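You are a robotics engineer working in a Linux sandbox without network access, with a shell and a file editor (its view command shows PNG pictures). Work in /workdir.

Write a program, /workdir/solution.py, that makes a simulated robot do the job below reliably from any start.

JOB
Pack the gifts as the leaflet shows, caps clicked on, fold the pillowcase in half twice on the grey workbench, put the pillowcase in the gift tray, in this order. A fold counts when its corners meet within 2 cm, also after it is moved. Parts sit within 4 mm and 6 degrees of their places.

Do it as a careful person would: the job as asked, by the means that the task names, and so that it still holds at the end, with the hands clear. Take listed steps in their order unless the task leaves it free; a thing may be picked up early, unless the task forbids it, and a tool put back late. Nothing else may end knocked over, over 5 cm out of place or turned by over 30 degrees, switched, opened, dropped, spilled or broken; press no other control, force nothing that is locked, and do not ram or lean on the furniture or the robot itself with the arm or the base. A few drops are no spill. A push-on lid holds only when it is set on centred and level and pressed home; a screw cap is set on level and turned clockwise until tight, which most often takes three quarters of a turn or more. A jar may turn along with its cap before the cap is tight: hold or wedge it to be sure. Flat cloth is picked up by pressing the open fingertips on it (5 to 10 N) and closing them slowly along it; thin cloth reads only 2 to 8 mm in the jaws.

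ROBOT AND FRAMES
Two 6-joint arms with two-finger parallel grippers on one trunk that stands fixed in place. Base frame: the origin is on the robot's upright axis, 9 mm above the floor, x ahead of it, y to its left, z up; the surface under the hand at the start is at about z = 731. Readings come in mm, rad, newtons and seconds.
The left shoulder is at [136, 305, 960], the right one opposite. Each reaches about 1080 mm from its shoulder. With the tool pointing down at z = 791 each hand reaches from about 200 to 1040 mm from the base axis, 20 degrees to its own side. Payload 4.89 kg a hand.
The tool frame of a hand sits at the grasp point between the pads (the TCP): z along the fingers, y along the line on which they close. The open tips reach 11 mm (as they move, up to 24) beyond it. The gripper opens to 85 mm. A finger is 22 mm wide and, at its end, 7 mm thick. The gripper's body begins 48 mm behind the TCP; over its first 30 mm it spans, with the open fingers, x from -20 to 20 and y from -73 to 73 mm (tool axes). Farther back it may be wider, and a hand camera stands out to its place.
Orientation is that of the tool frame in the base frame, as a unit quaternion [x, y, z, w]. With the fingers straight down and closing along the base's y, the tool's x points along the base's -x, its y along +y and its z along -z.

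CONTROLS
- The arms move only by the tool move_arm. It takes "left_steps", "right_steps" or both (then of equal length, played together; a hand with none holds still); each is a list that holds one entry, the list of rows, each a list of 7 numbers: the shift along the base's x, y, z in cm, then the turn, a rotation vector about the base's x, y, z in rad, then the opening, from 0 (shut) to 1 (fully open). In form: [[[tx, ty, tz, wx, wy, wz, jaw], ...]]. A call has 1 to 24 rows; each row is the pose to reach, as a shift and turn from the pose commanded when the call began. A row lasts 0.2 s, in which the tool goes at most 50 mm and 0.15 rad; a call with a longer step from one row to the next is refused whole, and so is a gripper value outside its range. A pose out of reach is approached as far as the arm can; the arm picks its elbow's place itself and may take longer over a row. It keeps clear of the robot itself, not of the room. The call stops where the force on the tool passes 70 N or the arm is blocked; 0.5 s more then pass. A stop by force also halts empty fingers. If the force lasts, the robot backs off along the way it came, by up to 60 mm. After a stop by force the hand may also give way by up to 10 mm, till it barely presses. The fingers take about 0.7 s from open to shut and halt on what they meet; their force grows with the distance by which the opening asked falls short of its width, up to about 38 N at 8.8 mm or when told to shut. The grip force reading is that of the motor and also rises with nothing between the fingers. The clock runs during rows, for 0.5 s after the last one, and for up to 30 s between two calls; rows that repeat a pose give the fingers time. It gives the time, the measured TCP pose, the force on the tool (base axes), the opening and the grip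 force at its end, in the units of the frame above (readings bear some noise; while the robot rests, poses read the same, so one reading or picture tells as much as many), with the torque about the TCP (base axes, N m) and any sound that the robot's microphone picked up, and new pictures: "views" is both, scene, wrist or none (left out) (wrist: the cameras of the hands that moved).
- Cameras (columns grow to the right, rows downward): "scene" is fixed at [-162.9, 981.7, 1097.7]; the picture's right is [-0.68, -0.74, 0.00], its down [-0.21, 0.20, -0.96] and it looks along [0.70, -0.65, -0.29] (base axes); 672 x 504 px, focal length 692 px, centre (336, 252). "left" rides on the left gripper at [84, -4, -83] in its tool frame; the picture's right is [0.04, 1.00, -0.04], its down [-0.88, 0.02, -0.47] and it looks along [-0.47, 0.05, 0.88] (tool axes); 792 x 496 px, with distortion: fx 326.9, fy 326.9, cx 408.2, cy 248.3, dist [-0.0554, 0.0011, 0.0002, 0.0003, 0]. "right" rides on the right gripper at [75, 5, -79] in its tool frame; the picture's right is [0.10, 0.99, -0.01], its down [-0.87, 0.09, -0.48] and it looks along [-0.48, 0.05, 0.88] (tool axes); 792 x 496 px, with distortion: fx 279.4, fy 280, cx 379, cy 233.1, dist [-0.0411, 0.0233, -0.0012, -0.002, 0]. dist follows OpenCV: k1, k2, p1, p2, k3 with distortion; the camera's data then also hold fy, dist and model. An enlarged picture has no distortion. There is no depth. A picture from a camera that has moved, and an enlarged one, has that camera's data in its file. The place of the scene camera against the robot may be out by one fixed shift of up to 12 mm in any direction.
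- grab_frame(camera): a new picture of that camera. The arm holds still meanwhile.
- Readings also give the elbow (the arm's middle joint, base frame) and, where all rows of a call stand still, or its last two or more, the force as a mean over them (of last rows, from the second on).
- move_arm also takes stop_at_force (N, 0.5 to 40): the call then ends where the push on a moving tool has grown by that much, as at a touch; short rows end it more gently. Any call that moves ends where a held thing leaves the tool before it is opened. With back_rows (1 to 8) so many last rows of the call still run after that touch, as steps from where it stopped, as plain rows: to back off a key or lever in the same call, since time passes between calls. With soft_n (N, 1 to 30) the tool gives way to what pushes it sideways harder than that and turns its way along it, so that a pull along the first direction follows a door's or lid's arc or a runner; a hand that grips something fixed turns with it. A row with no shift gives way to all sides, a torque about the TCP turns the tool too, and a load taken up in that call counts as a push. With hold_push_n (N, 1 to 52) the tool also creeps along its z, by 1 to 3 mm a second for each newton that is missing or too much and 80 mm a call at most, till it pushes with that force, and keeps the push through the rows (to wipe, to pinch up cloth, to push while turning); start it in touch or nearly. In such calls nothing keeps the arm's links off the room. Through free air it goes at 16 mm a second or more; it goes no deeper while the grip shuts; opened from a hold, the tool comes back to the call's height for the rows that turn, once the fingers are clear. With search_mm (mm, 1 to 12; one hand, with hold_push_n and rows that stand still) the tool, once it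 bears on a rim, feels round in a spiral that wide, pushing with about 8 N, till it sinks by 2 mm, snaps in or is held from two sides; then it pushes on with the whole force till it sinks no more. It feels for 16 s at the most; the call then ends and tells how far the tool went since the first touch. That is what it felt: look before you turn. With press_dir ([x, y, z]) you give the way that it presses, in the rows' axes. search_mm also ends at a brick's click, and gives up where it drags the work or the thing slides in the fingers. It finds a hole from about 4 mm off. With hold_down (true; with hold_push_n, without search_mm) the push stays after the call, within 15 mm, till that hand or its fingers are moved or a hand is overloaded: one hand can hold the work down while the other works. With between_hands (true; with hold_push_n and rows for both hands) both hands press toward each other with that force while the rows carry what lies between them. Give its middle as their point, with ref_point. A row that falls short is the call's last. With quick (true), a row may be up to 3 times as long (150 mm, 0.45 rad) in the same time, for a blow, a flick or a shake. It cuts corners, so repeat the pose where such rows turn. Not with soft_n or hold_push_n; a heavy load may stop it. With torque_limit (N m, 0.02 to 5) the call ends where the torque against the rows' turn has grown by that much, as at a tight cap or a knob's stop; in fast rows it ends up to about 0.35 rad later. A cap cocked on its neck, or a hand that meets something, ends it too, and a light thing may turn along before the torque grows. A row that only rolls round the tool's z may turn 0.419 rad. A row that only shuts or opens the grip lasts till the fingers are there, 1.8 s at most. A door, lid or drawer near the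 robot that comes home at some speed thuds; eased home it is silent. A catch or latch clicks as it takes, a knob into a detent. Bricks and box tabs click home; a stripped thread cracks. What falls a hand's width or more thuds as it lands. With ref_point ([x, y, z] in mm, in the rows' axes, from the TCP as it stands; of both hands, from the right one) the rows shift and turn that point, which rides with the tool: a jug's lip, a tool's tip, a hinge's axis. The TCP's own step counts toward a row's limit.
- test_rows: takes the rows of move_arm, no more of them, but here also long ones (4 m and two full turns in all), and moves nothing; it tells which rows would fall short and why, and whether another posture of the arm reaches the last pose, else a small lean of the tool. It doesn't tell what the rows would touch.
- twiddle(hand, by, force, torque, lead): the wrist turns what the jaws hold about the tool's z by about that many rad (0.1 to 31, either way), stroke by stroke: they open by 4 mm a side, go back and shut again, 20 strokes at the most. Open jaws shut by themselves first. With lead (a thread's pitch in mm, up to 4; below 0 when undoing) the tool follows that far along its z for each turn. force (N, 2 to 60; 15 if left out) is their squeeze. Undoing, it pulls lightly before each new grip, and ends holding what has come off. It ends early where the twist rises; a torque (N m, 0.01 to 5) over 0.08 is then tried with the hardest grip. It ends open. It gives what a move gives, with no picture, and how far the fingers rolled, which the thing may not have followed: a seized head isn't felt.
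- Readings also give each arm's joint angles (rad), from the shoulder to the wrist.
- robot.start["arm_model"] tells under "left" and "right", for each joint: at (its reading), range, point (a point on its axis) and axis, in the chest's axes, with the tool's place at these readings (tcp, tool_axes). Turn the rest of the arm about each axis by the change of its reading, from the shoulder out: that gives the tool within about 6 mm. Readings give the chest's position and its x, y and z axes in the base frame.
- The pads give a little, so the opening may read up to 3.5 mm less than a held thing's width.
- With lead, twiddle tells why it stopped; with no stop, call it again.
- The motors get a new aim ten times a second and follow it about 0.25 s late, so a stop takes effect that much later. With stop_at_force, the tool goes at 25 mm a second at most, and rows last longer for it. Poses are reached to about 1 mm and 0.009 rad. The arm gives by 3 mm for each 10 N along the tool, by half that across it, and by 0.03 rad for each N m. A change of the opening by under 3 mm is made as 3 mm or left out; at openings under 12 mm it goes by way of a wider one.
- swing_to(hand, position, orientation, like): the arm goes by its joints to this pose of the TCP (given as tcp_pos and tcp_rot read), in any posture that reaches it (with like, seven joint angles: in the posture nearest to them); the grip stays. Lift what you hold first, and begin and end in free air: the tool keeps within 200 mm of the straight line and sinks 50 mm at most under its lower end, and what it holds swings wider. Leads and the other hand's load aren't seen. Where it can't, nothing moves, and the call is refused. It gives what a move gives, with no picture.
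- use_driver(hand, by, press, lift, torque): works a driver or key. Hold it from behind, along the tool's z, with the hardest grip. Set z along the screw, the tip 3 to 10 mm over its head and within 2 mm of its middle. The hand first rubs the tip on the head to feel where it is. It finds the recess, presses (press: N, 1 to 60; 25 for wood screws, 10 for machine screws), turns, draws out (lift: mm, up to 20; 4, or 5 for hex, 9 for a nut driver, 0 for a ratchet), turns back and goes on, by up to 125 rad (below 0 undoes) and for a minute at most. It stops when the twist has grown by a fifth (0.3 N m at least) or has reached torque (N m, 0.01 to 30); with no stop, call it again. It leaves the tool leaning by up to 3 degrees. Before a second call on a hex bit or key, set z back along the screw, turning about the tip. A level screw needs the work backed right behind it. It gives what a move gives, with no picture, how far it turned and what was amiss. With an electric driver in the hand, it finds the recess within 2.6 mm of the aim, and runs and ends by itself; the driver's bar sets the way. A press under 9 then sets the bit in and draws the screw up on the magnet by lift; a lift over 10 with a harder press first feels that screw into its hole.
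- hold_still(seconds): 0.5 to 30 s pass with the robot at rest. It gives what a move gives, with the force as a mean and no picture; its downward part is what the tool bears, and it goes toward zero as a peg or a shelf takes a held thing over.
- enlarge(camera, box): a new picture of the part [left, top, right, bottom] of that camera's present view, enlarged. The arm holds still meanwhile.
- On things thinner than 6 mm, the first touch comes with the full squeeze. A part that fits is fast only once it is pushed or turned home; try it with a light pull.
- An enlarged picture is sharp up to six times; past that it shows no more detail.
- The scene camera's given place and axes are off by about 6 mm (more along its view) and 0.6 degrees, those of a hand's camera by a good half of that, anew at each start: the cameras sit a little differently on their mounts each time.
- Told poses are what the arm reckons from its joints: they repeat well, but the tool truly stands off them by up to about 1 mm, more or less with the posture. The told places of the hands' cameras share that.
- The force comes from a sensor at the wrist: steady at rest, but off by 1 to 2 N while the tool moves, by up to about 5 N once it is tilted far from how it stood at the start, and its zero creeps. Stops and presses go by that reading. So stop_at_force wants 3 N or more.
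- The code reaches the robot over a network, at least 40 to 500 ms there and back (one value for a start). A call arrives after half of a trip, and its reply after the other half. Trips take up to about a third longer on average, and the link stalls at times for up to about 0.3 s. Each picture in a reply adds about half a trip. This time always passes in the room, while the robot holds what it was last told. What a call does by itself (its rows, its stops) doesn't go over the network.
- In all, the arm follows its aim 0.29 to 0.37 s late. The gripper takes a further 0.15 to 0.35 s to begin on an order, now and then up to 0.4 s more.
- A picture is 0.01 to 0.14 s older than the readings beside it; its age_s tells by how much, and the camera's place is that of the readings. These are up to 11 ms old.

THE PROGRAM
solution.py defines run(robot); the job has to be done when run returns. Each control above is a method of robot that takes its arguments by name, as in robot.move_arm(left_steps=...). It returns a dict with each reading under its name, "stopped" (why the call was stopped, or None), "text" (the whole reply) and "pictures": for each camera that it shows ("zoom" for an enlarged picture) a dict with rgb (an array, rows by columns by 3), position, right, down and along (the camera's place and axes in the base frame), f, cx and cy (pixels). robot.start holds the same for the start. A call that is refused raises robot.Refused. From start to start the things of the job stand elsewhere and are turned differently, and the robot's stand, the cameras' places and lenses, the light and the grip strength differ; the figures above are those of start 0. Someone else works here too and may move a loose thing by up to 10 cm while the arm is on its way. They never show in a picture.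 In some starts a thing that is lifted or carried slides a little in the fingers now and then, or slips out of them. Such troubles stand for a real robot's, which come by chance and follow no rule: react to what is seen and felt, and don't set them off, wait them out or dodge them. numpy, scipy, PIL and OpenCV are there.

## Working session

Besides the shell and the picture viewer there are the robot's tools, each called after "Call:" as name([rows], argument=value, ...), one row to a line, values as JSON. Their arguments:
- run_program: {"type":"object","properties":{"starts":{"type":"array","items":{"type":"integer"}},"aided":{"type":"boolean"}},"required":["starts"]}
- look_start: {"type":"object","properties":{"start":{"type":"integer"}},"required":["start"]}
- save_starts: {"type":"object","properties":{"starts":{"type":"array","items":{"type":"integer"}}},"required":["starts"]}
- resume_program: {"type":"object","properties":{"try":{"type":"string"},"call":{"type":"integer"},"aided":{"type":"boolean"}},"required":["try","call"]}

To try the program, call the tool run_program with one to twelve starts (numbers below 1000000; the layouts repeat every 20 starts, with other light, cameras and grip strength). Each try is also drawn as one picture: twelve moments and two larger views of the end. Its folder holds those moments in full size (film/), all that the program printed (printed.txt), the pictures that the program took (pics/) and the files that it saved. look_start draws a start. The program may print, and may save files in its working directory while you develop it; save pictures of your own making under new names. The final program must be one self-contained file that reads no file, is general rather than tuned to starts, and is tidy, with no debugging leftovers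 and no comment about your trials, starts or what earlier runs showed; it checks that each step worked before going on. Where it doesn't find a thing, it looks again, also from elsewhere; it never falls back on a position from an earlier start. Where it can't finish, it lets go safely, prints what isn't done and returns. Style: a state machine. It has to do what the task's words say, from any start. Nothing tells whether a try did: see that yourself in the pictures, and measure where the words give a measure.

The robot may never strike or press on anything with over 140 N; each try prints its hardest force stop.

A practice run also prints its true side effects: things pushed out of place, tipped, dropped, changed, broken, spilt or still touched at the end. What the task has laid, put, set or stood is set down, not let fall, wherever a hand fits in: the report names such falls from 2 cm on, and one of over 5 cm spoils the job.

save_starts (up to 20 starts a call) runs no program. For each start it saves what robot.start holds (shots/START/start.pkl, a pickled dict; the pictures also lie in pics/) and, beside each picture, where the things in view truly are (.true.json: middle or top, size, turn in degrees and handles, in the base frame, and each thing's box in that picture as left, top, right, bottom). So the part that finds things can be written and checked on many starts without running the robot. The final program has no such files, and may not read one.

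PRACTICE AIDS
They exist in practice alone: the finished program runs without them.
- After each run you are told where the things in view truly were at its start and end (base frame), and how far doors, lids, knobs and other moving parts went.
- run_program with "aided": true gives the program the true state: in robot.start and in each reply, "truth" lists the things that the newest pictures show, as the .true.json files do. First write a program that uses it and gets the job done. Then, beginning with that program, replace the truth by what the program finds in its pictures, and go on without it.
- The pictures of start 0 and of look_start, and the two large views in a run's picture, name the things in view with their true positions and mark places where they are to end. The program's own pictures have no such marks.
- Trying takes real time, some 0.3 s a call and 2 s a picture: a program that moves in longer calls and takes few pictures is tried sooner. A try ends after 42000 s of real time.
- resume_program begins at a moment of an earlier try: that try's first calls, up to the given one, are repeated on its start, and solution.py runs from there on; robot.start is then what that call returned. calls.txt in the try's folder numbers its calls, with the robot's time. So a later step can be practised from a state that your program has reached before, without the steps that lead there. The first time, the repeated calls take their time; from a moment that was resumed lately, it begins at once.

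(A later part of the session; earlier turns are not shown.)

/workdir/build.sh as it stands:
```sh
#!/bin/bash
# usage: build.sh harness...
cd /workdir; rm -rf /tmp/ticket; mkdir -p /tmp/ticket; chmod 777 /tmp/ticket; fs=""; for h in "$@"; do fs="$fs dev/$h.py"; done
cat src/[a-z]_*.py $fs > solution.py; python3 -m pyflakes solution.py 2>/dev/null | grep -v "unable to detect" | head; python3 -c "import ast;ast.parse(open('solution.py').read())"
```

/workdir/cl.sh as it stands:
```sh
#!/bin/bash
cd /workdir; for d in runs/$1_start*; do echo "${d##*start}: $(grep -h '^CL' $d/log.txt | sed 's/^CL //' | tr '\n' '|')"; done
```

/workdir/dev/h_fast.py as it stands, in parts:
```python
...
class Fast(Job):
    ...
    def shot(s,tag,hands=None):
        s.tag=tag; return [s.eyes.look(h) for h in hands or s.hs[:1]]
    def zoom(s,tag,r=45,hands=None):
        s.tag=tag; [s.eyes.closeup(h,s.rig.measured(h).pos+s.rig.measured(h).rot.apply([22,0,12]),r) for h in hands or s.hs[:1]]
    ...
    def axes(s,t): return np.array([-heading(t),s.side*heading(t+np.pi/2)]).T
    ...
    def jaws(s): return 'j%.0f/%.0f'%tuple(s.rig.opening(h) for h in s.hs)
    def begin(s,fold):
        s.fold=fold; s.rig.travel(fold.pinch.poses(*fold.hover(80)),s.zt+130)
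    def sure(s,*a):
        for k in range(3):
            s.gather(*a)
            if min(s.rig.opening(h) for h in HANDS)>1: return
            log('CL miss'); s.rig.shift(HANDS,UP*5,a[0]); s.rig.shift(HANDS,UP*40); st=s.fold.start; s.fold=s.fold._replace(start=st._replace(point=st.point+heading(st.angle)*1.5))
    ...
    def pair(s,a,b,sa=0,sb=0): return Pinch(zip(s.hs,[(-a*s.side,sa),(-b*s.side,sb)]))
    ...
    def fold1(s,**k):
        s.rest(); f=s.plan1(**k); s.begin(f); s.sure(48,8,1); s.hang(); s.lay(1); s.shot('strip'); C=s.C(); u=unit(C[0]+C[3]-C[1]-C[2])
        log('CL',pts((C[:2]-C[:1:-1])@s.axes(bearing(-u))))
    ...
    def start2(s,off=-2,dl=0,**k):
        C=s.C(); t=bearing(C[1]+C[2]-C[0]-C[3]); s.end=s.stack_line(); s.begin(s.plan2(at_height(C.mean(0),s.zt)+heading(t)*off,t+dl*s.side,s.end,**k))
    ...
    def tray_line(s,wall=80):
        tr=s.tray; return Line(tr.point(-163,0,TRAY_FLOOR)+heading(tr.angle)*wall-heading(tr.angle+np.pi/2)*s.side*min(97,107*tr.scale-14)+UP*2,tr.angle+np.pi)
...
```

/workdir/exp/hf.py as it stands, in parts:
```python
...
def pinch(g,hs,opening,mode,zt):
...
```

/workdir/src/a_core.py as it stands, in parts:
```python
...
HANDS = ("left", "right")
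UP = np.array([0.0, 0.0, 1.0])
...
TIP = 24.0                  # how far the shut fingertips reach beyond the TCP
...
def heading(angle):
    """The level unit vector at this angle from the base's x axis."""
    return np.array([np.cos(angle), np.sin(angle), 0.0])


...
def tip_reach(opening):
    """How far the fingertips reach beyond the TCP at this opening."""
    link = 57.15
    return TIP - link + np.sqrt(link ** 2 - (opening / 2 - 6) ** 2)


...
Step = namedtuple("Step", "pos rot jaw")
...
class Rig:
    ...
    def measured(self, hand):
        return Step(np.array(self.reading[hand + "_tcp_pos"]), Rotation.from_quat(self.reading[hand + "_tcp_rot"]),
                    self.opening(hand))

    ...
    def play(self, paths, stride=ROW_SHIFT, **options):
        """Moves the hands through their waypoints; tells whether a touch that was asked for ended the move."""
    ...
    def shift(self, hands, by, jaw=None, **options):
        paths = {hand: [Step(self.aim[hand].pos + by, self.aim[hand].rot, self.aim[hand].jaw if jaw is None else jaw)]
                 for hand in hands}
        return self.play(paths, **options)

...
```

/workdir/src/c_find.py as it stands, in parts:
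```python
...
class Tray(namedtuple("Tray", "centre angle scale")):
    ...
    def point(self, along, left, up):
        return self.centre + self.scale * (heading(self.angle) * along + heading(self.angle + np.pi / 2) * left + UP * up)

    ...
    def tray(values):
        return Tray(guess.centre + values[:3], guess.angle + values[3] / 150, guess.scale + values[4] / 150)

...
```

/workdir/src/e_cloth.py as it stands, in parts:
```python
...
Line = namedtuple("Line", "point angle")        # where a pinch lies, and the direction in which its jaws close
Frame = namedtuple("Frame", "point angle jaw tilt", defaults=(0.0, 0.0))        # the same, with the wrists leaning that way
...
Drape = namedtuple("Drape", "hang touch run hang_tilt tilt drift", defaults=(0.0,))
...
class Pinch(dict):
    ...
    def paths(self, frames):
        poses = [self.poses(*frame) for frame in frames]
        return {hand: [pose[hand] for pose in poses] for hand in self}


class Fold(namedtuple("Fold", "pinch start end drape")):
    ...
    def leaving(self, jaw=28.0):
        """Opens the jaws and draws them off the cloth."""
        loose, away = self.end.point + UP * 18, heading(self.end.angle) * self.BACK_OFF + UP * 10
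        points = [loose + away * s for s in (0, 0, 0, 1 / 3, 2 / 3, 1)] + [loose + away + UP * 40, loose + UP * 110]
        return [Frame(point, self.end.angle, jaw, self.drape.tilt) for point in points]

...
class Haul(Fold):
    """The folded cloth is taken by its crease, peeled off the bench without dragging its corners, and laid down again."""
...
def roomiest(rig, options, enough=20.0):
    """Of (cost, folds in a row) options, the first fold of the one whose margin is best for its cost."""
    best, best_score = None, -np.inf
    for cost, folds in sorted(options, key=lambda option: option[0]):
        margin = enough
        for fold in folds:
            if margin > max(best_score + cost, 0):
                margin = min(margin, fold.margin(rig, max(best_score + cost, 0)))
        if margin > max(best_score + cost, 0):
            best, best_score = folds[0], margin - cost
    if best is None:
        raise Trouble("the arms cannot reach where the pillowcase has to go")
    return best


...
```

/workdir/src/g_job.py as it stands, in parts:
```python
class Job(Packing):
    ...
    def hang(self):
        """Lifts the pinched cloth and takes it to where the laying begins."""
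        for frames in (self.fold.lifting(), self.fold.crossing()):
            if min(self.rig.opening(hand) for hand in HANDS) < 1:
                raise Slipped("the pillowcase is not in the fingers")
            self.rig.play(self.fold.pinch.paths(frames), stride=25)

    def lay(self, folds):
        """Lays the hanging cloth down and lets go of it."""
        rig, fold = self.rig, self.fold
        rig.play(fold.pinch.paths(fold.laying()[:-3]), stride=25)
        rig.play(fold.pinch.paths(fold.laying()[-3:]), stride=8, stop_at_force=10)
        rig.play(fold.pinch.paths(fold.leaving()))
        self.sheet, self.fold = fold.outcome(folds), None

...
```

```bash
cd /workdir && grep -n "def face_carry" dev/*.py; f=$(grep -l "def face_carry" dev/*.py | head -1); sed -n '/def face_carry/,$p' $f | cut -c1-220 | head -50; ls -la --time-style=+%H:%M $f; ls -d --time-style=+%H:%M -l runs/0{0,1,2}*_start0 | awk '{print $6,$7}' | tr '\n' ' '
```

```text
dev/h_k2.py:26:def face_carry(s,edge,along,over=45,tilt=.9):
def face_carry(s,edge,along,over=45,tilt=.9):
    rig,zt,t,a=s.rig,s.zt,s.t,s.a; C=at_height(s.spy.corners().mean(0),zt); T,V=heading(t),heading(t+np.pi/2)
    p,n={'spine':(C+T*146-V*along,t),'open':(C+T*along,t+np.pi/2),'crease':(C+T*along-V*194,t-np.pi/2)}[edge]
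    M=C+T*65-V*95; N=a+np.pi; turn=wrap(N-n); R=Rotation.from_rotvec(UP*turn)
    e=s.c0+heading(N)*221; e=e+heading(a+np.pi/2)*np.clip(-e[1]+20,-120,100); goal=e+heading(N)*over
    yaw=t-np.pi/2 if edge!='crease' else t-np.pi
    st=Step(M+UP*(tip_reach(70)+22),pointing_down(yaw),70); en=Step(goal+R.apply(st.pos-p),R*st.rot,70)
    rig.travel({'left':Step(np.array([380,540,zt+300.]),pointing_down(0),85)},zt+200)
    rig.travel({'right':st},zt+100); rig.play({'right':[st]*7},hold_push_n=3); z=rig.aim['right'].pos[2]
    rig.play({'right':[en._replace(pos=at_height(en.pos,z))]},stride=15,hold_push_n=3); rig.shift(['right'],UP*150); s.t+=turn; peek(s,'slid')
    P=Pinch({'right':(0,1)}); out=heading(N)
    fr=[(e+out*40+UP*110,N,70,tilt),(e+out*85+UP*50,N,70,tilt),(e+out*70-UP*15,N,70,tilt),(e-out*12-UP*5,N,70,tilt)]
    log('CL m%d'%min(rig.spare_reach('right',P.poses(*f)['right']) for f in fr))
    rig.travel(P.poses(*fr[0]),zt+130); rig.play(P.paths(fr[1:3]),stride=20); rig.play(P.paths(fr[3:]),stride=8,stop_at_force=8)
    rig.play(P.paths([(e+out*(-12+18*k)+UP*(-5+15*k),N,70*(1-k),tilt) for k in (.2,.4,.6,.8,1,1)]))
    s.spy.scene_zoom(e,150); s.rep('grip%.1f'%rig.opening('right'))
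    tr=true_tray(s); sc=tr.scale; dep=over-6
    if edge=='spine': E=Line(tr.point(-39,0,TRAY_FLOOR)+heading(tr.angle)*(102-along)+heading(tr.angle+np.pi/2)*(107*sc-15-146+dep),tr.angle-np.pi/2); H,run=190,70
    else: E=Line(tr.point(INSERT_FRONT,0,TRAY_FLOOR)-heading(tr.angle)*(203-dep)+heading(tr.angle+np.pi/2)*(along-73)*(1 if edge=='open' else -1),tr.angle+np.pi); H,run=230,100
    beg=E.point-heading(E.angle)*run+UP*H; top=e+UP*H-out*run; tn=wrap(E.angle-N)
    rig.play(P.paths([(top+(beg-top)*k,N+tn*k,0,tilt) for k in np.linspace(0,1,5)]),stride=25); s.t+=tn
    s.spy.scene_zoom(beg-UP*80,190); s.rep('hang')
    low=E.point+UP*16
    rig.play(P.paths([(beg-UP*50+(low-beg+UP*50)*k,E.angle,0,tilt+(.4-tilt)*k**2) for k in np.linspace(0,.8,13)]))
    rig.play(P.paths([(beg-UP*50+(low-beg+UP*50)*k,E.angle,0,tilt+(.4-tilt)*k**2) for k in np.linspace(.85,1,4)]),stride=6,stop_at_force=10); peek(s,'down')
    o=heading(E.angle)
    rig.play(P.paths([(low+UP*6,E.angle,25,.4)]*3+[(low+UP*25+o*12,E.angle,25,.4),(low+UP*45+o*35,E.angle,25,.4),(low+UP*200-o*40,E.angle,85,0)]),stride=25)
    peek(s,'tray'); s.spy.scene_zoom(E.point,160)
def run(robot):
    s=Lab(robot); rig=s.rig; i=ticket()
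    off=[-2,1,-5.5][i%3]
    sq=[('sq',14,30,0),('sq',14,15,0),('sq',14,25,1),('vp',30,45,0),('vp',15,45,1),('sq',22,45,0)][i//2]
    gr=[('spine',100),('open',55),('open',85),('crease',75)][i%4]
    log('CL',off,*sq,*gr)
    try:
        s.c0=at_height(s.spy.corners().mean(0),s.spy.truth['grey workbench_top']['top'][2])
        s.fold1(False); s.fold2(off,pics=False); s.rep('f2'); reframe(s)
        for k in range(2): square(s,*sq)
        face_carry(s,*gr)
    except Exception as e: log('CL EXC',repr(e)[:150],traceback.extract_tb(e.__traceback__)[1].lineno)
    finally: s.save()
-rw-r--r-- 1 agent agent 4748 14:19 dev/h_k2.py
09:27 runs/003_start0 11:06 runs/019_start0 11:16 runs/020_start0 11:27 runs/021_start0 11:48 runs/022_start0 11:57 runs/023_start0 
```

```bash
cd /workdir && ./cl.sh 032 | sed 's/|f2.*|m/|m/' | cut -c1-260; grep -h "force on\|blocked\|stopped" runs/032_start*/log.txt | cut -c1-210 | head -14; grep -n "def regrip" dev/*.py; for r in 033 034 035; do ./cl.sh $r | cut -c1-200 | head -4; done
```

```text
0: 0 drag 85 0|pleat L-6 D3 j4/3|f2 18,1 5,0 -3,7 z6 h32 a27 G21|dragu 18,1 5,0 -3,7 z6 h32 a27 G21|dragu 18,1 5,0 -3,7 z6 h32 a27 G21|dragu 18,1 5,0 -3,7 z6 h32 a27 G21|pinch[0.0] 18,1 5,0 -3,7 z6 h32 a27 G21|down0.0 6,17 2,5 -7,0 z6 h32 a27 G21|tray 6,17 2,5
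1: -6 drag 85 1|pleat L-1 D17 j4/3|f2 15,0 35,-7 8,6 z5 h37 a28 G36|dragu 12,0 32,-8 7,5 z6 h37 a28 G33|dragu 12,1 32,-7 7,5 z6 h37 a28 G34|dragu 11,2 32,-5 7,5 z6 h37 a28 G33|pinch[10.5, 9.6, 6.8] 10,4 37,2 8,11 z10 h44 a22 G39|down6.8 14,2 28,-34 13,8 z8 h51
2: -3 drag 75 0|pleat L3 D7 j5/4|f2 16,-3 8,-3 0,6 z5 h30 a27 G18|dragu 15,-2 8,-2 -1,7 z5 h30 a27 G18|dragu 15,0 8,-2 -2,7 z5 h31 a27 G18|dragu 13,1 7,-2 -3,6 z5 h31 a27 G17|pinch[10.9, 10.9, 10.9, 8.1] 14,1 11,0 -4,6 z6 h43 a20 G19|down8.1 13,0 14,-5 -18,-17
3: -3 fence 75 1|pleat L-7 D6 j7/4|f2 14,1 6,7 -6,14 z5 h32 a27 G23|fenceu 6,-1 4,5 -6,13 z6 h31 a27 G18|fencev 7,-1 5,4 -7,4 z5 h31 a27 G15|fenceu 4,-2 3,3 -7,4 z5 h31 a27 G13|pinch[8.2] 7,-1 11,5 3,6 z6 h35 a20 G13|down7.1 8,3 8,6 3,19 z5 h46 a17 G20|tray 6,
4: 1 drag 85 0|pleat L-5 D-9 j4/4|f2 13,-2 -4,1 -11,8 z5 h38 a27 G26|dragu 11,-3 -4,-2 -11,6 z5 h38 a26 G23|dragu 12,-1 -4,-1 -11,6 z5 h38 a26 G24|dragu 12,0 -3,-1 -11,5 z5 h38 a26 G24|pinch[8.1] 11,2 -4,1 -9,8 z4 h44 a19 G21|down7.2 13,-1 -2,-1 -7,7 z5 h59 a1
5: -5 fence 75 0|pleat L4 D22 j4/4|f2 14,1 30,-7 20,-6 z5 h27 a27 G31|fenceu 13,1 25,-9 14,-7 z5 h26 a27 G27|fenceu 13,2 26,-7 13,-7 z5 h26 a26 G27|fenceu 13,2 25,-8 13,-7 z5 h26 a26 G27|pinch[8.4] 14,2 30,-3 22,0 z5 h35 a21 G30|down7.6 12,2 30,-23 22,-23 z6 h
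6: -4 fence 75 1|pleat L-0 D5 j10/3|f2 52,-94 43,-63 2,8 z7 h34 a29 G113|fencev 47,-15 22,15 0,0 z5 h36 a23 G50|fenceu 29,-14 18,10 22,-6 z20 h38 a23 G37|fenceu 28,-11 16,12 25,-6 z21 h39 a22 G34|pinch[9.2] 39,-23 34,-13 13,0 z11 h43 a18 G45|down7.2 38,-36 22,
7: 2 drag 75 1|pleat L-3 D-8 j12/7|f2 9,1 -5,-3 -10,7 z6 h38 a27 G21|dragu 9,2 -4,-4 -10,6 z4 h37 a27 G19|dragu 9,1 -3,-5 -10,6 z4 h35 a27 G20|dragu 9,2 -3,-5 -10,4 z4 h34 a27 G20|pinch[5.2] 11,5 0,-2 -8,6 z5 h44 a21 G20|down4.8 14,3 16,-18 10,-2 z4 h44 a22 G2
8: -1 fence 85 1|pleat L-6 D4 j4/4|f2 13,-1 3,8 -4,13 z7 h39 a27 G22|fenceu 13,-3 2,7 -4,12 z8 h39 a27 G22|fenceu 11,-2 2,7 -5,12 z6 h39 a27 G22|fenceu 10,-3 3,6 -4,11 z6 h39 a27 G20|pinch[7.2] 12,-1 9,7 7,12 z4 h40 a20 G15|down6.7 12,-1 13,5 -19,-7 z7 h47 a17
9: 1 fence 75 1|pleat L-3 D-8 j13/11|f2 14,-2 -2,-3 -13,4 z6 h38 a28 G27|fenceu 12,-4 3,-5 -7,1 z6 h35 a28 G19|fenceu 11,-3 4,-5 -6,0 z6 h35 a28 G18|fenceu 12,-3 5,-6 -5,0 z6 h35 a28 G17|pinch[9.5, 8.0] 12,-2 12,-5 19,0 z4 h42 a21 G19|down7.2 13,-3 12,-5 -9,-7
  [98] t=229.4 real=510  r:[633.1, -302.3, 783.3] F[-1.0, -0.4, 3.7] T[0.06, 0.1, -0.01] o5.4 g0.0 row 8 (right hand): the force on the tool passed its limit at 70 N (the reading {'stops so far': '1, the hardes
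    raise Trouble(stopped)
<run_path>.Trouble: stopped in row 8 (right hand): the force on the tool passed its limit at 70 N (the readings are from after the stop); the commanded pose is now the measured one
  [97] t=198.3 real=457  r:[608.8, -226.9, 794.2] F[-0.7, -1.5, -0.4] T[0.02, -0.03, 0.02] o6.1 g0.2 row 8 (right hand): the force on the tool passed its limit at 212 N (the readin {'stops so far': '1, the hard
    raise Trouble(stopped)
<run_path>.Trouble: stopped in row 8 (right hand): the force on the tool passed its limit at 212 N (the readings are from after the stop); the commanded pose is now the measured one
  [97] t=242.5 real=507  r:[624.4, -263.2, 809.1] F[0.3, -0.5, 1.2] T[-0.08, 0.01, -0.01] o0.0 g0.0 row 8 (right hand): the force on the tool passed its limit at 124 N (the readin {'stops so far': '1, the harde
    raise Trouble(stopped)
<run_path>.Trouble: stopped in row 8 (right hand): the force on the tool passed its limit at 124 N (the readings are from after the stop); the commanded pose is now the measured one
  [99] t=254.0 real=573  r:[557.5, -343.7, 796.9] F[-1.9, -0.8, 2.8] T[-0.06, -0.11, 0.02] o0.0 g0.0 row 8 (right hand): the force on the tool passed its limit at 170 N (the readin {'stops so far': '1, the hard
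    raise Trouble(stopped)
<run_path>.Trouble: stopped in row 8 (right hand): the force on the tool passed its limit at 170 N (the readings are from after the stop); the commanded pose is now the measured one
dev/h_k3.py:1:def regrip(s,e,along,pin,tilt=.8,w=45):
dev/h_k4.py:5:def regrip(s,e,along,style,tilt=.7,w=50,pin=-8):
dev/h_k5.py:4:def regrip(s,P,e,style,tilt=.55,w=50):
dev/h_k6.py:4:def regrip(s,P,e,style,tilt=.55,w=50):
dev/h_k7.py:1:def regrip(s,P,pin,F,w,tilt=.05,pics=False):
dev/h_k8.py:1:def regrip(s,P,pin,F,w,tilt=.05,pics=False):
1: -2 sq 14 30 0 spine 100|pleat L-16 D5 j4/3|f2 14,21 7,26 0,33 z6 h32 a27 G33|sq(3) 11,19 5,22 -1,24 z7 h32 a26 G25|sq(0) 10,20 3,23 -1,23 z8 h32 a26 G24|slid 52,64 53,107 48,113 z5 h41 a29 G123|m20
10: -5.5 sq 14 25 1 open 55|pleat L-3 D13 j4/4|f2 14,0 27,-6 -14,15 z6 h40 a27 G45|sq(10) 14,-1 29,-3 13,-8 z3 h40 a27 G30|sq(13) 14,-1 27,-3 14,-7 z6 h40 a27 G28|slid -2,-23 1,-41 -2,-27 z7 h29 a29 G
12: -2 sq 14 15 0 crease 75|pleat L-1 D4 j5/3|f2 14,1 9,2 -1,6 z6 h38 a26 G16|sq(8) 13,1 0,2 3,2 z22 h38 a25 G24|sq(1) 12,6 -3,4 -4,4 z21 h38 a25 G25|slid -4,19 -17,21 -24,15 z7 h26 a28 G29|m233|grip2
16: -5.5 sq 22 45 0 crease 75|pleat L-2 D9 j4/3|f2 16,-1 23,-17 -14,14 z5 h42 a26 G48|sq(9) 13,2 22,-14 -8,2 z16 h40 a26 G35|sq(12) 11,2 23,-15 -5,0 z19 h37 a26 G33|slid 11,5 29,-6 -3,8 z11 h37 a27 G3
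2: 1 0 0.5 50 right hand would fall short: row 13, 14, 15, 16 (row 13: the arm would meet the robot's body; short by 5.0 mm and 0.0 rad; no clear posture reaches the last pose from here)|1 0 0.5 -50 r
1: 0 65 -6|pleat L-4 D7 j4/4 g41/8|f2[37,4,4 22,-180,28 -120,-2,3] 15,-4 9,2 2,8 z5 h37 a27 G18|grip41.5/0 15,-4 9,2 2,8 z5 h37 a27 G18|hang -5,-3 -16,-20 -38,-22 z18 h203 a11 G45|EXC Trouble('the arm
10: 0 65 0|pleat L-5 D8 j4/4 g10/8|f2[36,6,9 19,-187,20 -114,7,1] 12,-3 7,4 -1,9 z7 h31 a27 G17|grip10.8/32 13,-3 8,4 0,9 z7 h31 a27 G17|hang -11,2 -38,14 -49,11 z7 h206 a10 G50|EXC Trouble('the arm d
12: 10 85 -6|pleat L-7 D3 j5/4 g21/4|f2[40,6,-13 38,-172,20 -97,-186,2] 16,-2 5,-2 -4,8 z5 h30 a26 G23|grip6.0/14 16,-2 5,-2 -4,8 z5 h30 a24 G23|hang 0,-7 -5,-9 -12,-16 z18 h207 a10 G25|EXC Trouble('t
16: 10 85 -12|pleat L-5 D4 j7/11 g17/26|f2[45,6,4 35,-188,23 -109,-194,1] 13,-4 9,-3 4,3 z6 h30 a27 G14|grip13.5/24 14,-3 9,-2 4,4 z6 h33 a25 G14|hang 2,-4 -3,2 -13,-5 z18 h224 a12 G23|EXC Trouble('th
```

```bash
cd /workdir && cat dev/h_k6.py | cut -c1-240; for r in 036 037 038; do echo == $r; ./cl.sh $r | sed 's/pleat[^|]*|//; s/\[[^]]*\]//g; s/ z[0-9]* h[0-9]* a[0-9]*//g' | cut -c1-170 ; done
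```

```text
def tolerant(rig,P,frames,**kw):
    try: rig.play(P.paths(frames),**kw)
    except Slipped: log('CL sl'); rig.play(P.paths(frames[-1:]*2))
def regrip(s,P,e,style,tilt=.55,w=50):
    rig,zt,N=s.rig,s.zt,e.angle; out=heading(N)
    c=out*np.cos(tilt)-UP*np.sin(tilt); k=-out*np.sin(tilt)-UP*np.cos(tilt)
    o=e.point; p=o+out*(-8 if style=='scoop' else style)+UP*(7+10*P.splay)
    def fr(q,j,tl=tilt,sd=1): return (q+sd*c*j/2+k*(TIP-tip_reach(j)),N,j,tl)
    rig.travel(P.poses(*fr(p+UP*100,w+20,.3)),zt+130)
    if style=='scoop':
        rig.play(P.paths([fr(p+UP*60,w+20,.4),fr(p+UP*28,w+20,.5)]),stride=20)
        q=o+out*5+UP*5
        rig.play(P.paths([fr(q+out*25-UP*20,80,sd=-1),fr(q-UP*15,80,sd=-1),fr(q,70,sd=-1)]),stride=6,stop_at_force=8)
        tolerant(rig,P,[fr(q,j,sd=-1) for j in np.linspace(70,8,11)[1:]]+[(fr(q,8,sd=-1)[0],N,0,tilt)]*3); p=q
    else:
        rig.play(P.paths([fr(p+UP*60-out*10,w+20,.4),fr(p+UP*24-out*8,w+20,.5)]),stride=20)
        rig.play(P.paths([fr(p,w)]),stride=5,stop_at_force=10)
        tolerant(rig,P,[fr(p,j) for j in np.linspace(w,13,9)[1:]]+[(fr(p,10)[0]+UP*3,N,0,tilt)]+[(fr(p,8)[0]+UP*6,N,0,tilt)]*3); p=p+out*4
    s.shot('grip',['right']); s.rep('j%.0f/%.0f'%tuple(rig.opening(h) for h in P.hands))
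    return at_height(p,zt)
def carry(s,P,p,N,E,tilt=.5,H=185,run=95,tag='tray'):
    rig=s.rig; out=heading(N); o=heading(E.angle)
    beg=E.point-o*run+UP*H; top=p+UP*H-out*90; tn=wrap(E.angle-N)
    rig.play(P.paths([(p+UP*50-out*15,N,0,.5),(p+UP*100-out*50,N,0,.5)]+[(top+(beg-top)*k,N+tn*k,0,.5) for k in np.linspace(0,1,5)]),stride=25); s.t+=tn
    low=E.point+UP*15; beg=at_height(beg,E.point[2]+135)
    fr=[(beg+(low-beg)*k,E.angle,0,.5+(tilt-.5)*k) for k in np.linspace(0,1,16)]
    rig.play(P.paths(fr[:13]),stride=25); rig.play(P.paths(fr[13:]),stride=8,stop_at_force=10)
    rig.play(P.paths(leave_frames(E,Drape(0,0,0,tilt,tilt),28,10 if tag=='tray' else 25,170)))
    s.shot(tag,['right']); s.rep(tag)
def run(robot):
    s=Lab(robot); rig=s.rig; i=ticket()
    e0,style,ends=[(10,-8,0),(10,'scoop',0),(4,-14,0),(-92,-6,1),(-85,'scoop',1),(16,'scoop',0)][i%6]
    log('CL',e0,style,ends)
    try:
        c0=s.spy.corners().mean(0); s.fold1(False); e=true_edge(s,0); l=heading(e.angle-np.pi/2)
        P=Pinch({'right':(-25,1),'left':(-165,-1)},.2); d0=(c0-e.point)@l
        m,d=max((min(30,rig.margin(P.poses(e.point+l*(d0+d-97)+heading(e.angle)*20,e.angle,50,.55)))-abs(d)/50,d) for d in range(-80,81,20)); e=e._replace(point=e.point+l*(d0+d-97))
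        s.fold2(-2,pics=False,end=e._replace(point=e.point+heading(e.angle)*e0),drape=Drape(150,150,-160,-.5,-.5) if ends else None)
        if ends: s.flip=-1
        s.rep('m%d f2'%m)
        for k in range(2):
            p=regrip(s,P,e,style); carry(s,P,p,e.angle,Line(p,e.angle),.35,150,165,'re')
        p=regrip(s,P,e,style); tr=true_tray(s)
        carry(s,P,p,e.angle,Line(tr.point(-163,0,TRAY_FLOOR)+heading(tr.angle)*52-heading(tr.angle+np.pi/2)*min(97,107*tr.scale-10),tr.angle+np.pi),.35,185,247*tr.scale-75); log('CL s%.2f'%tr.scale)
        s.spy.scene_zoom(tr.point(-40,0,0),170)
    except Exception as e: log('CL EXC',repr(e)[:150],traceback.extract_tb(e.__traceback__)[1].lineno)
    finally: s.save()
== 036
1: 0.75 70 -6|f2 15,-2 7,3 0,8 G18|grip5.9/24 17,-2 9,3 2,9 G19|down 9,3 8,-3 -9,-50 G57|tray 10,2 8,-3 -8,-53 G58|
10: 0.55 90 -18|f2 13,-4 8,-2 2,2 G14|EXC Slipped('what was held slipped out of the fingers') 1721|
12: 0.75 70 -12|f2 11,3 4,5 -4,11 G17|EXC Slipped('what was held slipped out of the fingers') 1721|
16: 0.75 90 -18|f2 14,-3 7,2 2,7 G15|EXC Slipped('what was held slipped out of the fingers') 1721|
18: 0.55 90 -12|f2 29,-12 -2,6 -4,11 G41|grip13.3/24 27,-13 -1,6 -4,11 G39|down 14,-34 -9,-11 -30,-7 G52|tray 13,-44 -10,-15 -31,-10 G55|
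2: 0.75 90 -6|f2 14,-3 6,-2 1,4 G15|grip3.9/23 14,-4 6,-3 1,4 G15|down 8,-7 6,-15 2,-58 G58|tray 8,-7 6,-14 -1,-59 G59|
3: 0.55 70 -18|f2 14,1 6,2 -3,10 G19|EXC Slipped('what was held slipped out of the fingers') 1721|
4: 0.55 70 -6|miss|f2 14,-1 5,4 0,11 G19|grip3.2/39 15,-1 7,5 2,12 G19|down 12,-4 9,7 -15,6 G29|tray 10,-4 7,7 -20,7 G32|
5: 0.55 90 -6|f2 11,-2 7,1 -4,8 G17|grip3.6/28 12,-1 8,2 -3,8 G18|down 26,-21 13,-33 14,-41 G44|tray 27,-24 12,-36 14,-44 G47|
6: 0.75 90 -12|f2 16,4 5,2 0,9 G17|EXC Slipped('what was held slipped out of the fingers') 1721|
7: 0.55 70 -12|f2 11,1 7,2 1,8 G12|grip13.3/29 11,-1 6,1 0,8 G14|down 7,1 0,6 -3,13 G16|tray 8,1 1,6 -2,11 G15|
9: 0.75 70 -18|f2 9,-3 6,2 1,7 G14|grip7.2/12 12,-4 8,-2 5,5 G14|down 10,0 15,-10 13,-4 G19|tray 11,0 16,-11 14,-6 G20|
== 037
0: 12 scoop 0.5 0.5|f2 15,0 6,7 -1,14 G22|j13/34|> 15,-2 13,1 8,17 G23|[9,-107,2 0,81,7 -101,|sl|EXC Slipped('what was held slipped out of the fingers') 1727|
1: 0 drag 0 0.2|f2 15,-2 6,1 -1,5 G18|j4/25|> -14,1 -19,-7 -37,-6 G37|[12,63,-3 3,-75,23 -10|j4/41|> -7,32 -22,29 -35,35 G50|
11: 12 scoop -0.4 0.2|f2 14,-3 6,4 2,9 G17|j9/4|> 17,-3 17,-6 -3,-8 G22|[26,76,-4 26,-111,4 -9|j5/26|> 8,-17 5,-13 7,-27 G28|
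13: 0 drag 0.5 0.5|f2 12,-2 7,3 0,9 G17|j11/19|> 12,-11 -10,-11 -26,2 G40|[29,-70,-15 21,75,3 -7|j3/4|> 35,-21 7,-82 0,-77 G99|
14: 0 drag -0.4 0.2|f2 15,0 6,5 -5,10 G22|j4/20|> 13,-2 6,-4 -5,-5 G18|[12,78,12 -8,-90,61 -1|j6/9|> 11,-41 13,-48 7,-62 G63|
15: 12 pin 0 0.2|f2 13,-3 7,-15 1,-10 G17|j10/38|> 13,-3 9,-16 5,-12 G20|[52,-105,-3 23,83,-24 |j6/29|> 12,-1 9,-14 11,-21 G24|
17: 0 pin 0 0.2|f2 11,-2 5,-5 0,-2 G13|j9/25|> 12,1 4,-9 -68,0 G80|[20,-100,17 17,84,14 -|j7/20|> -16,-38 -27,-28 -73,-32 G90|
2: 12 pin -0.4 0.2|f2 16,-3 6,-1 -5,8 G23|j13/23|> 17,-4 7,-16 -6,-12 G24|[30,58,-12 4,-103,4 -1|j4/23|> 7,36 13,53 17,61 G66|
3: 0 pin 0.5 0.5|f2 15,0 12,-1 7,7 G15|j4/24|> 14,2 10,-7 7,-6 G15|[20,73,5 5,-61,16 -109|j0/19|> -2,14 7,10 6,7 G15|
5: 0 pin -0.4 0.2|f2 14,1 5,-1 -2,10 G19|j4/33|> -3,3 -21,-9 -33,-8 G35|[16,-31,18 15,52,-2 -9|j0/26|> -3,-3 9,-21 8,-33 G35|
7: 12 scoop 0 0.2|f2 14,-3 7,5 1,9 G17|j6/26|> 13,-1 8,2 5,3 G13|[35,67,-19 32,-102,4 -|j8/17|> 10,-10 11,-46 0,-51 G54|
8: 12 pin 0.5 0.5|f2 16,1 10,-13 3,-4 G16|j5/41|> 9,0 -7,0 -17,0 G26|[37,-87,7 23,81,7 -86,|j5/41|> 1,-2 -23,-11 -29,5 G31|
== 038
0: 10 -2 0.35|m29 f2 16,0 14,-6 7,7 G16|j12/4|m104|down 13,4 13,-3 -4,13 G24|tray 13,4 13,-3 -4,13 G24|s1.00|
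1: 0 -8 0.5|m29 f2 14,-2 7,1 -2,6 G18|j6/3|m68|down 16,-5 -5,1 -8,-2 G24|tray 14,-4 -8,1 -10,-2 G24|s0.94|
10: 0 -2 0.5|m30 f2 13,-2 8,1 2,4 G14|j10/4|m4|down 17,-13 -12,-5 -14,-3 G33|tray 18,-12 -12,-5 -14,-3 G33|s0.98|
11: 0 -8 0.35|m30 f2 13,0 3,7 -1,13 G20|j4/4|m104|down 16,-4 7,7 -9,9 G30|tray 16,-4 6,5 -11,9 G31|s0.95|
13: 10 -2 0.5|m29 f2 12,-2 6,7 -2,10 G19|j4/5|m104|down 24,-7 -14,-27 -15,-14 G44|tray 24,-7 -14,-27 -15,-14 G44|s1.07|
14: 10 -8 0.5|m30 f2 16,0 8,-8 0,2 G17|j6/5|m104|down 14,1 -5,-5 -13,5 G27|tray 14,1 -5,-5 -13,5 G27|s0.98|
15: 10 scoop 0.5|m29 f2 11,-3 6,0 0,7 G15|j8/4|m30|down 18,-5 2,-21 -19,-2 G42|tray 17,-4 -1,-23 -22,-4 G41|s0.93|
17: 0 scoop 0.5|m29 f2 11,-1 6,2 -1,8 G16|j8/10|m104|down 15,-6 9,9 -9,14 G39|tray 15,-5 11,11 -8,15 G36|s1.03|
3: 10 scoop 0.35|m19 f2 12,2 6,-1 -1,7 G14|j6/10|m54|down 11,4 1,3 3,4 G12|tray 10,4 0,3 0,5 G11|s1.06|
4: 10 -8 0.35|miss|m29 f2 11,-3 4,1 -2,10 G18|j6/4|m76|down 13,-6 2,-13 -3,-5 G16|tray 12,-5 1,-13 -3,-5 G15|s0.94|
5: 0 -2 0.35|m30 f2 11,-1 6,-5 2,1 G11|j4/3|m59|down 12,-3 8,-2 -11,-8 G24|tray 12,-3 8,-2 -11,-8 G24|s1.09|
8: 0 scoop 0.35|m23 f2 14,-1 9,3 1,10 G17|j7/4|m104|down 14,-2 5,-1 -17,1 G31|tray 13,-2 5,-2 -18,0 G31|s1.00|
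```

```bash
cd /workdir && cat > dev/x4.py <<'EOF'
def rel(s,t=None): C=s.C(); return (C[:3]-C[3])@s.axes(s.end.angle)
def fan(s):
    s.zoom('jh',60); p=s.rig.measured('right'); D=s.C()[[3,2]]-p.pos-p.rot.apply(UP*TIP); return pts(np.c_[D@-heading(s.fold.end.angle),-D[:,2]])
def scoop3(s,opening,push,tilt):
    rig,f=s.rig,s.fold; out=heading(f.start.angle); al=heading(f.start.angle+np.pi/2)
    low=f.start.point+out*(opening/2-5)+UP*(12+tip_reach(opening)-TIP)
    rig.play(f.pinch.paths([Frame(low+UP*24-out*3,f.start.angle,opening,.05)]),stride=25)
    rig.play(f.pinch.paths([Frame(low,f.start.angle,opening,.05)]),stride=8)
    def step(h,j):
        a=rig.aim[h]; w=max(j,10); R=Rotation.from_rotvec(al*(np.clip(3.5/w,.05,tilt)-.05)); tip=a.rot.apply(UP*TIP)
        return Step(a.pos+out*(w-opening)/2+tip-R.apply(tip)+UP*.6*(tip_reach(j)-tip_reach(opening)),R*a.rot,j)
    with suppress(Slipped): rig.play({h:[step(h,j) for j in [opening]*5+[*np.linspace(opening,10,17),0.0]] for h in HANDS},hold_push_n=push)
    rig.shift(HANDS,0*UP,0.0); rig.shift(HANDS,UP*(4+.4*push))
def lay3(s,p):
    rig,f=s.rig,s.fold; e,d=f.end,f.drape; out=heading(e.angle)
    F=[Frame(e.point-out*d.run*(1-k)+UP*(d.touch-(d.touch-13)*k**p),e.angle,0.,d.hang_tilt+(d.tilt-d.hang_tilt)*k) for k in np.linspace(0,1,19)]
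    rig.play(f.pinch.paths(F[:-2]),stride=25); rig.play(f.pinch.paths(F[-2:]),stride=8,stop_at_force=10)
    rig.play(f.pinch.paths(f.leaving()[:-1]))
def smooth(s,f,back):
    rig=s.rig; e=f.end; out=heading(e.angle); p=e.point-out*24
    rig.play(f.pinch.paths([Frame(p+UP*h,e.angle,8.,0.) for h in (60,60,30,14)]),stride=25)
    rig.play({h:[rig.aim[h]]*5 for h in HANDS},hold_push_n=5)
    if back: rig.shift(HANDS,-out*back,stride=6,hold_push_n=5)
    with suppress(Slipped): rig.play({h:[Step(rig.aim[h].pos+out*(j-8)/2+UP*(tip_reach(j)-TIP),rig.aim[h].rot,j) for j in np.linspace(8,80,15)] for h in HANDS},hold_push_n=5)
    rig.shift(HANDS,UP*90,stride=15)
def trial(s):
    ht,p=[(.5,1.5),(.9,1.5)][s.i%2]; push,tilt=[(9,.05),(16,.05),(9,.15)][s.i//2%3]; L=74; log('CL',ht,push,tilt)
    s.fold1(); s.start2(off=-2,drift=-25,a=22); s.sure(75,14,4); j=s.jaws(); s.hang(); s.lay(2); s.rep(j,s.end.angle)
    e=s.end; out=heading(e.angle)
    for k in range(3):
        R0=rel(s); m=s.C().mean(0); st=Line(e.point+out*((m-e.point)@out+L+10),e.angle)
        end,run=(Line(e.point+out*(L-90),e.angle),150) if k<2 else (s.tray_line(55),247*s.tray.scale-85)
        f=roomiest(s.rig,[(30*(l+r)+15*(abs(h-ht)+abs(t-.35)),[Haul(s.pair(20,155,r,l),st,end,Drape(163,L+14,run,h,t))]) for l,r,h,t in itertools.product((0,.15,.3),(0,.15),(.9,.7,.5,.3),(.35,.2,.05,-.1))])
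        s.begin(f); scoop3(s,85,push,tilt); j=s.jaws(); s.zoom('sc',45); s.hang(); F=fan(s); lay3(s,p); s.shot('re'); R1=rel(s)
        smooth(s,f,25); s.shot('sm'); log('CL',j,'[%s]'%F,pts(R1-R0),'s%d'%round(abs(rel(s)-R1).max()),'G%.0f'%s.gap(),'z%d'%(s.spy.truth['pillowcase']['top_z']-end.point[2]),*(['x%.2f'%s.tray.scale,f.drape[3:5]] if k==2 else []))
        if s.gap()>50: break
EOF
./build.sh h_base h_fast x4
```

```text
(no output)
```

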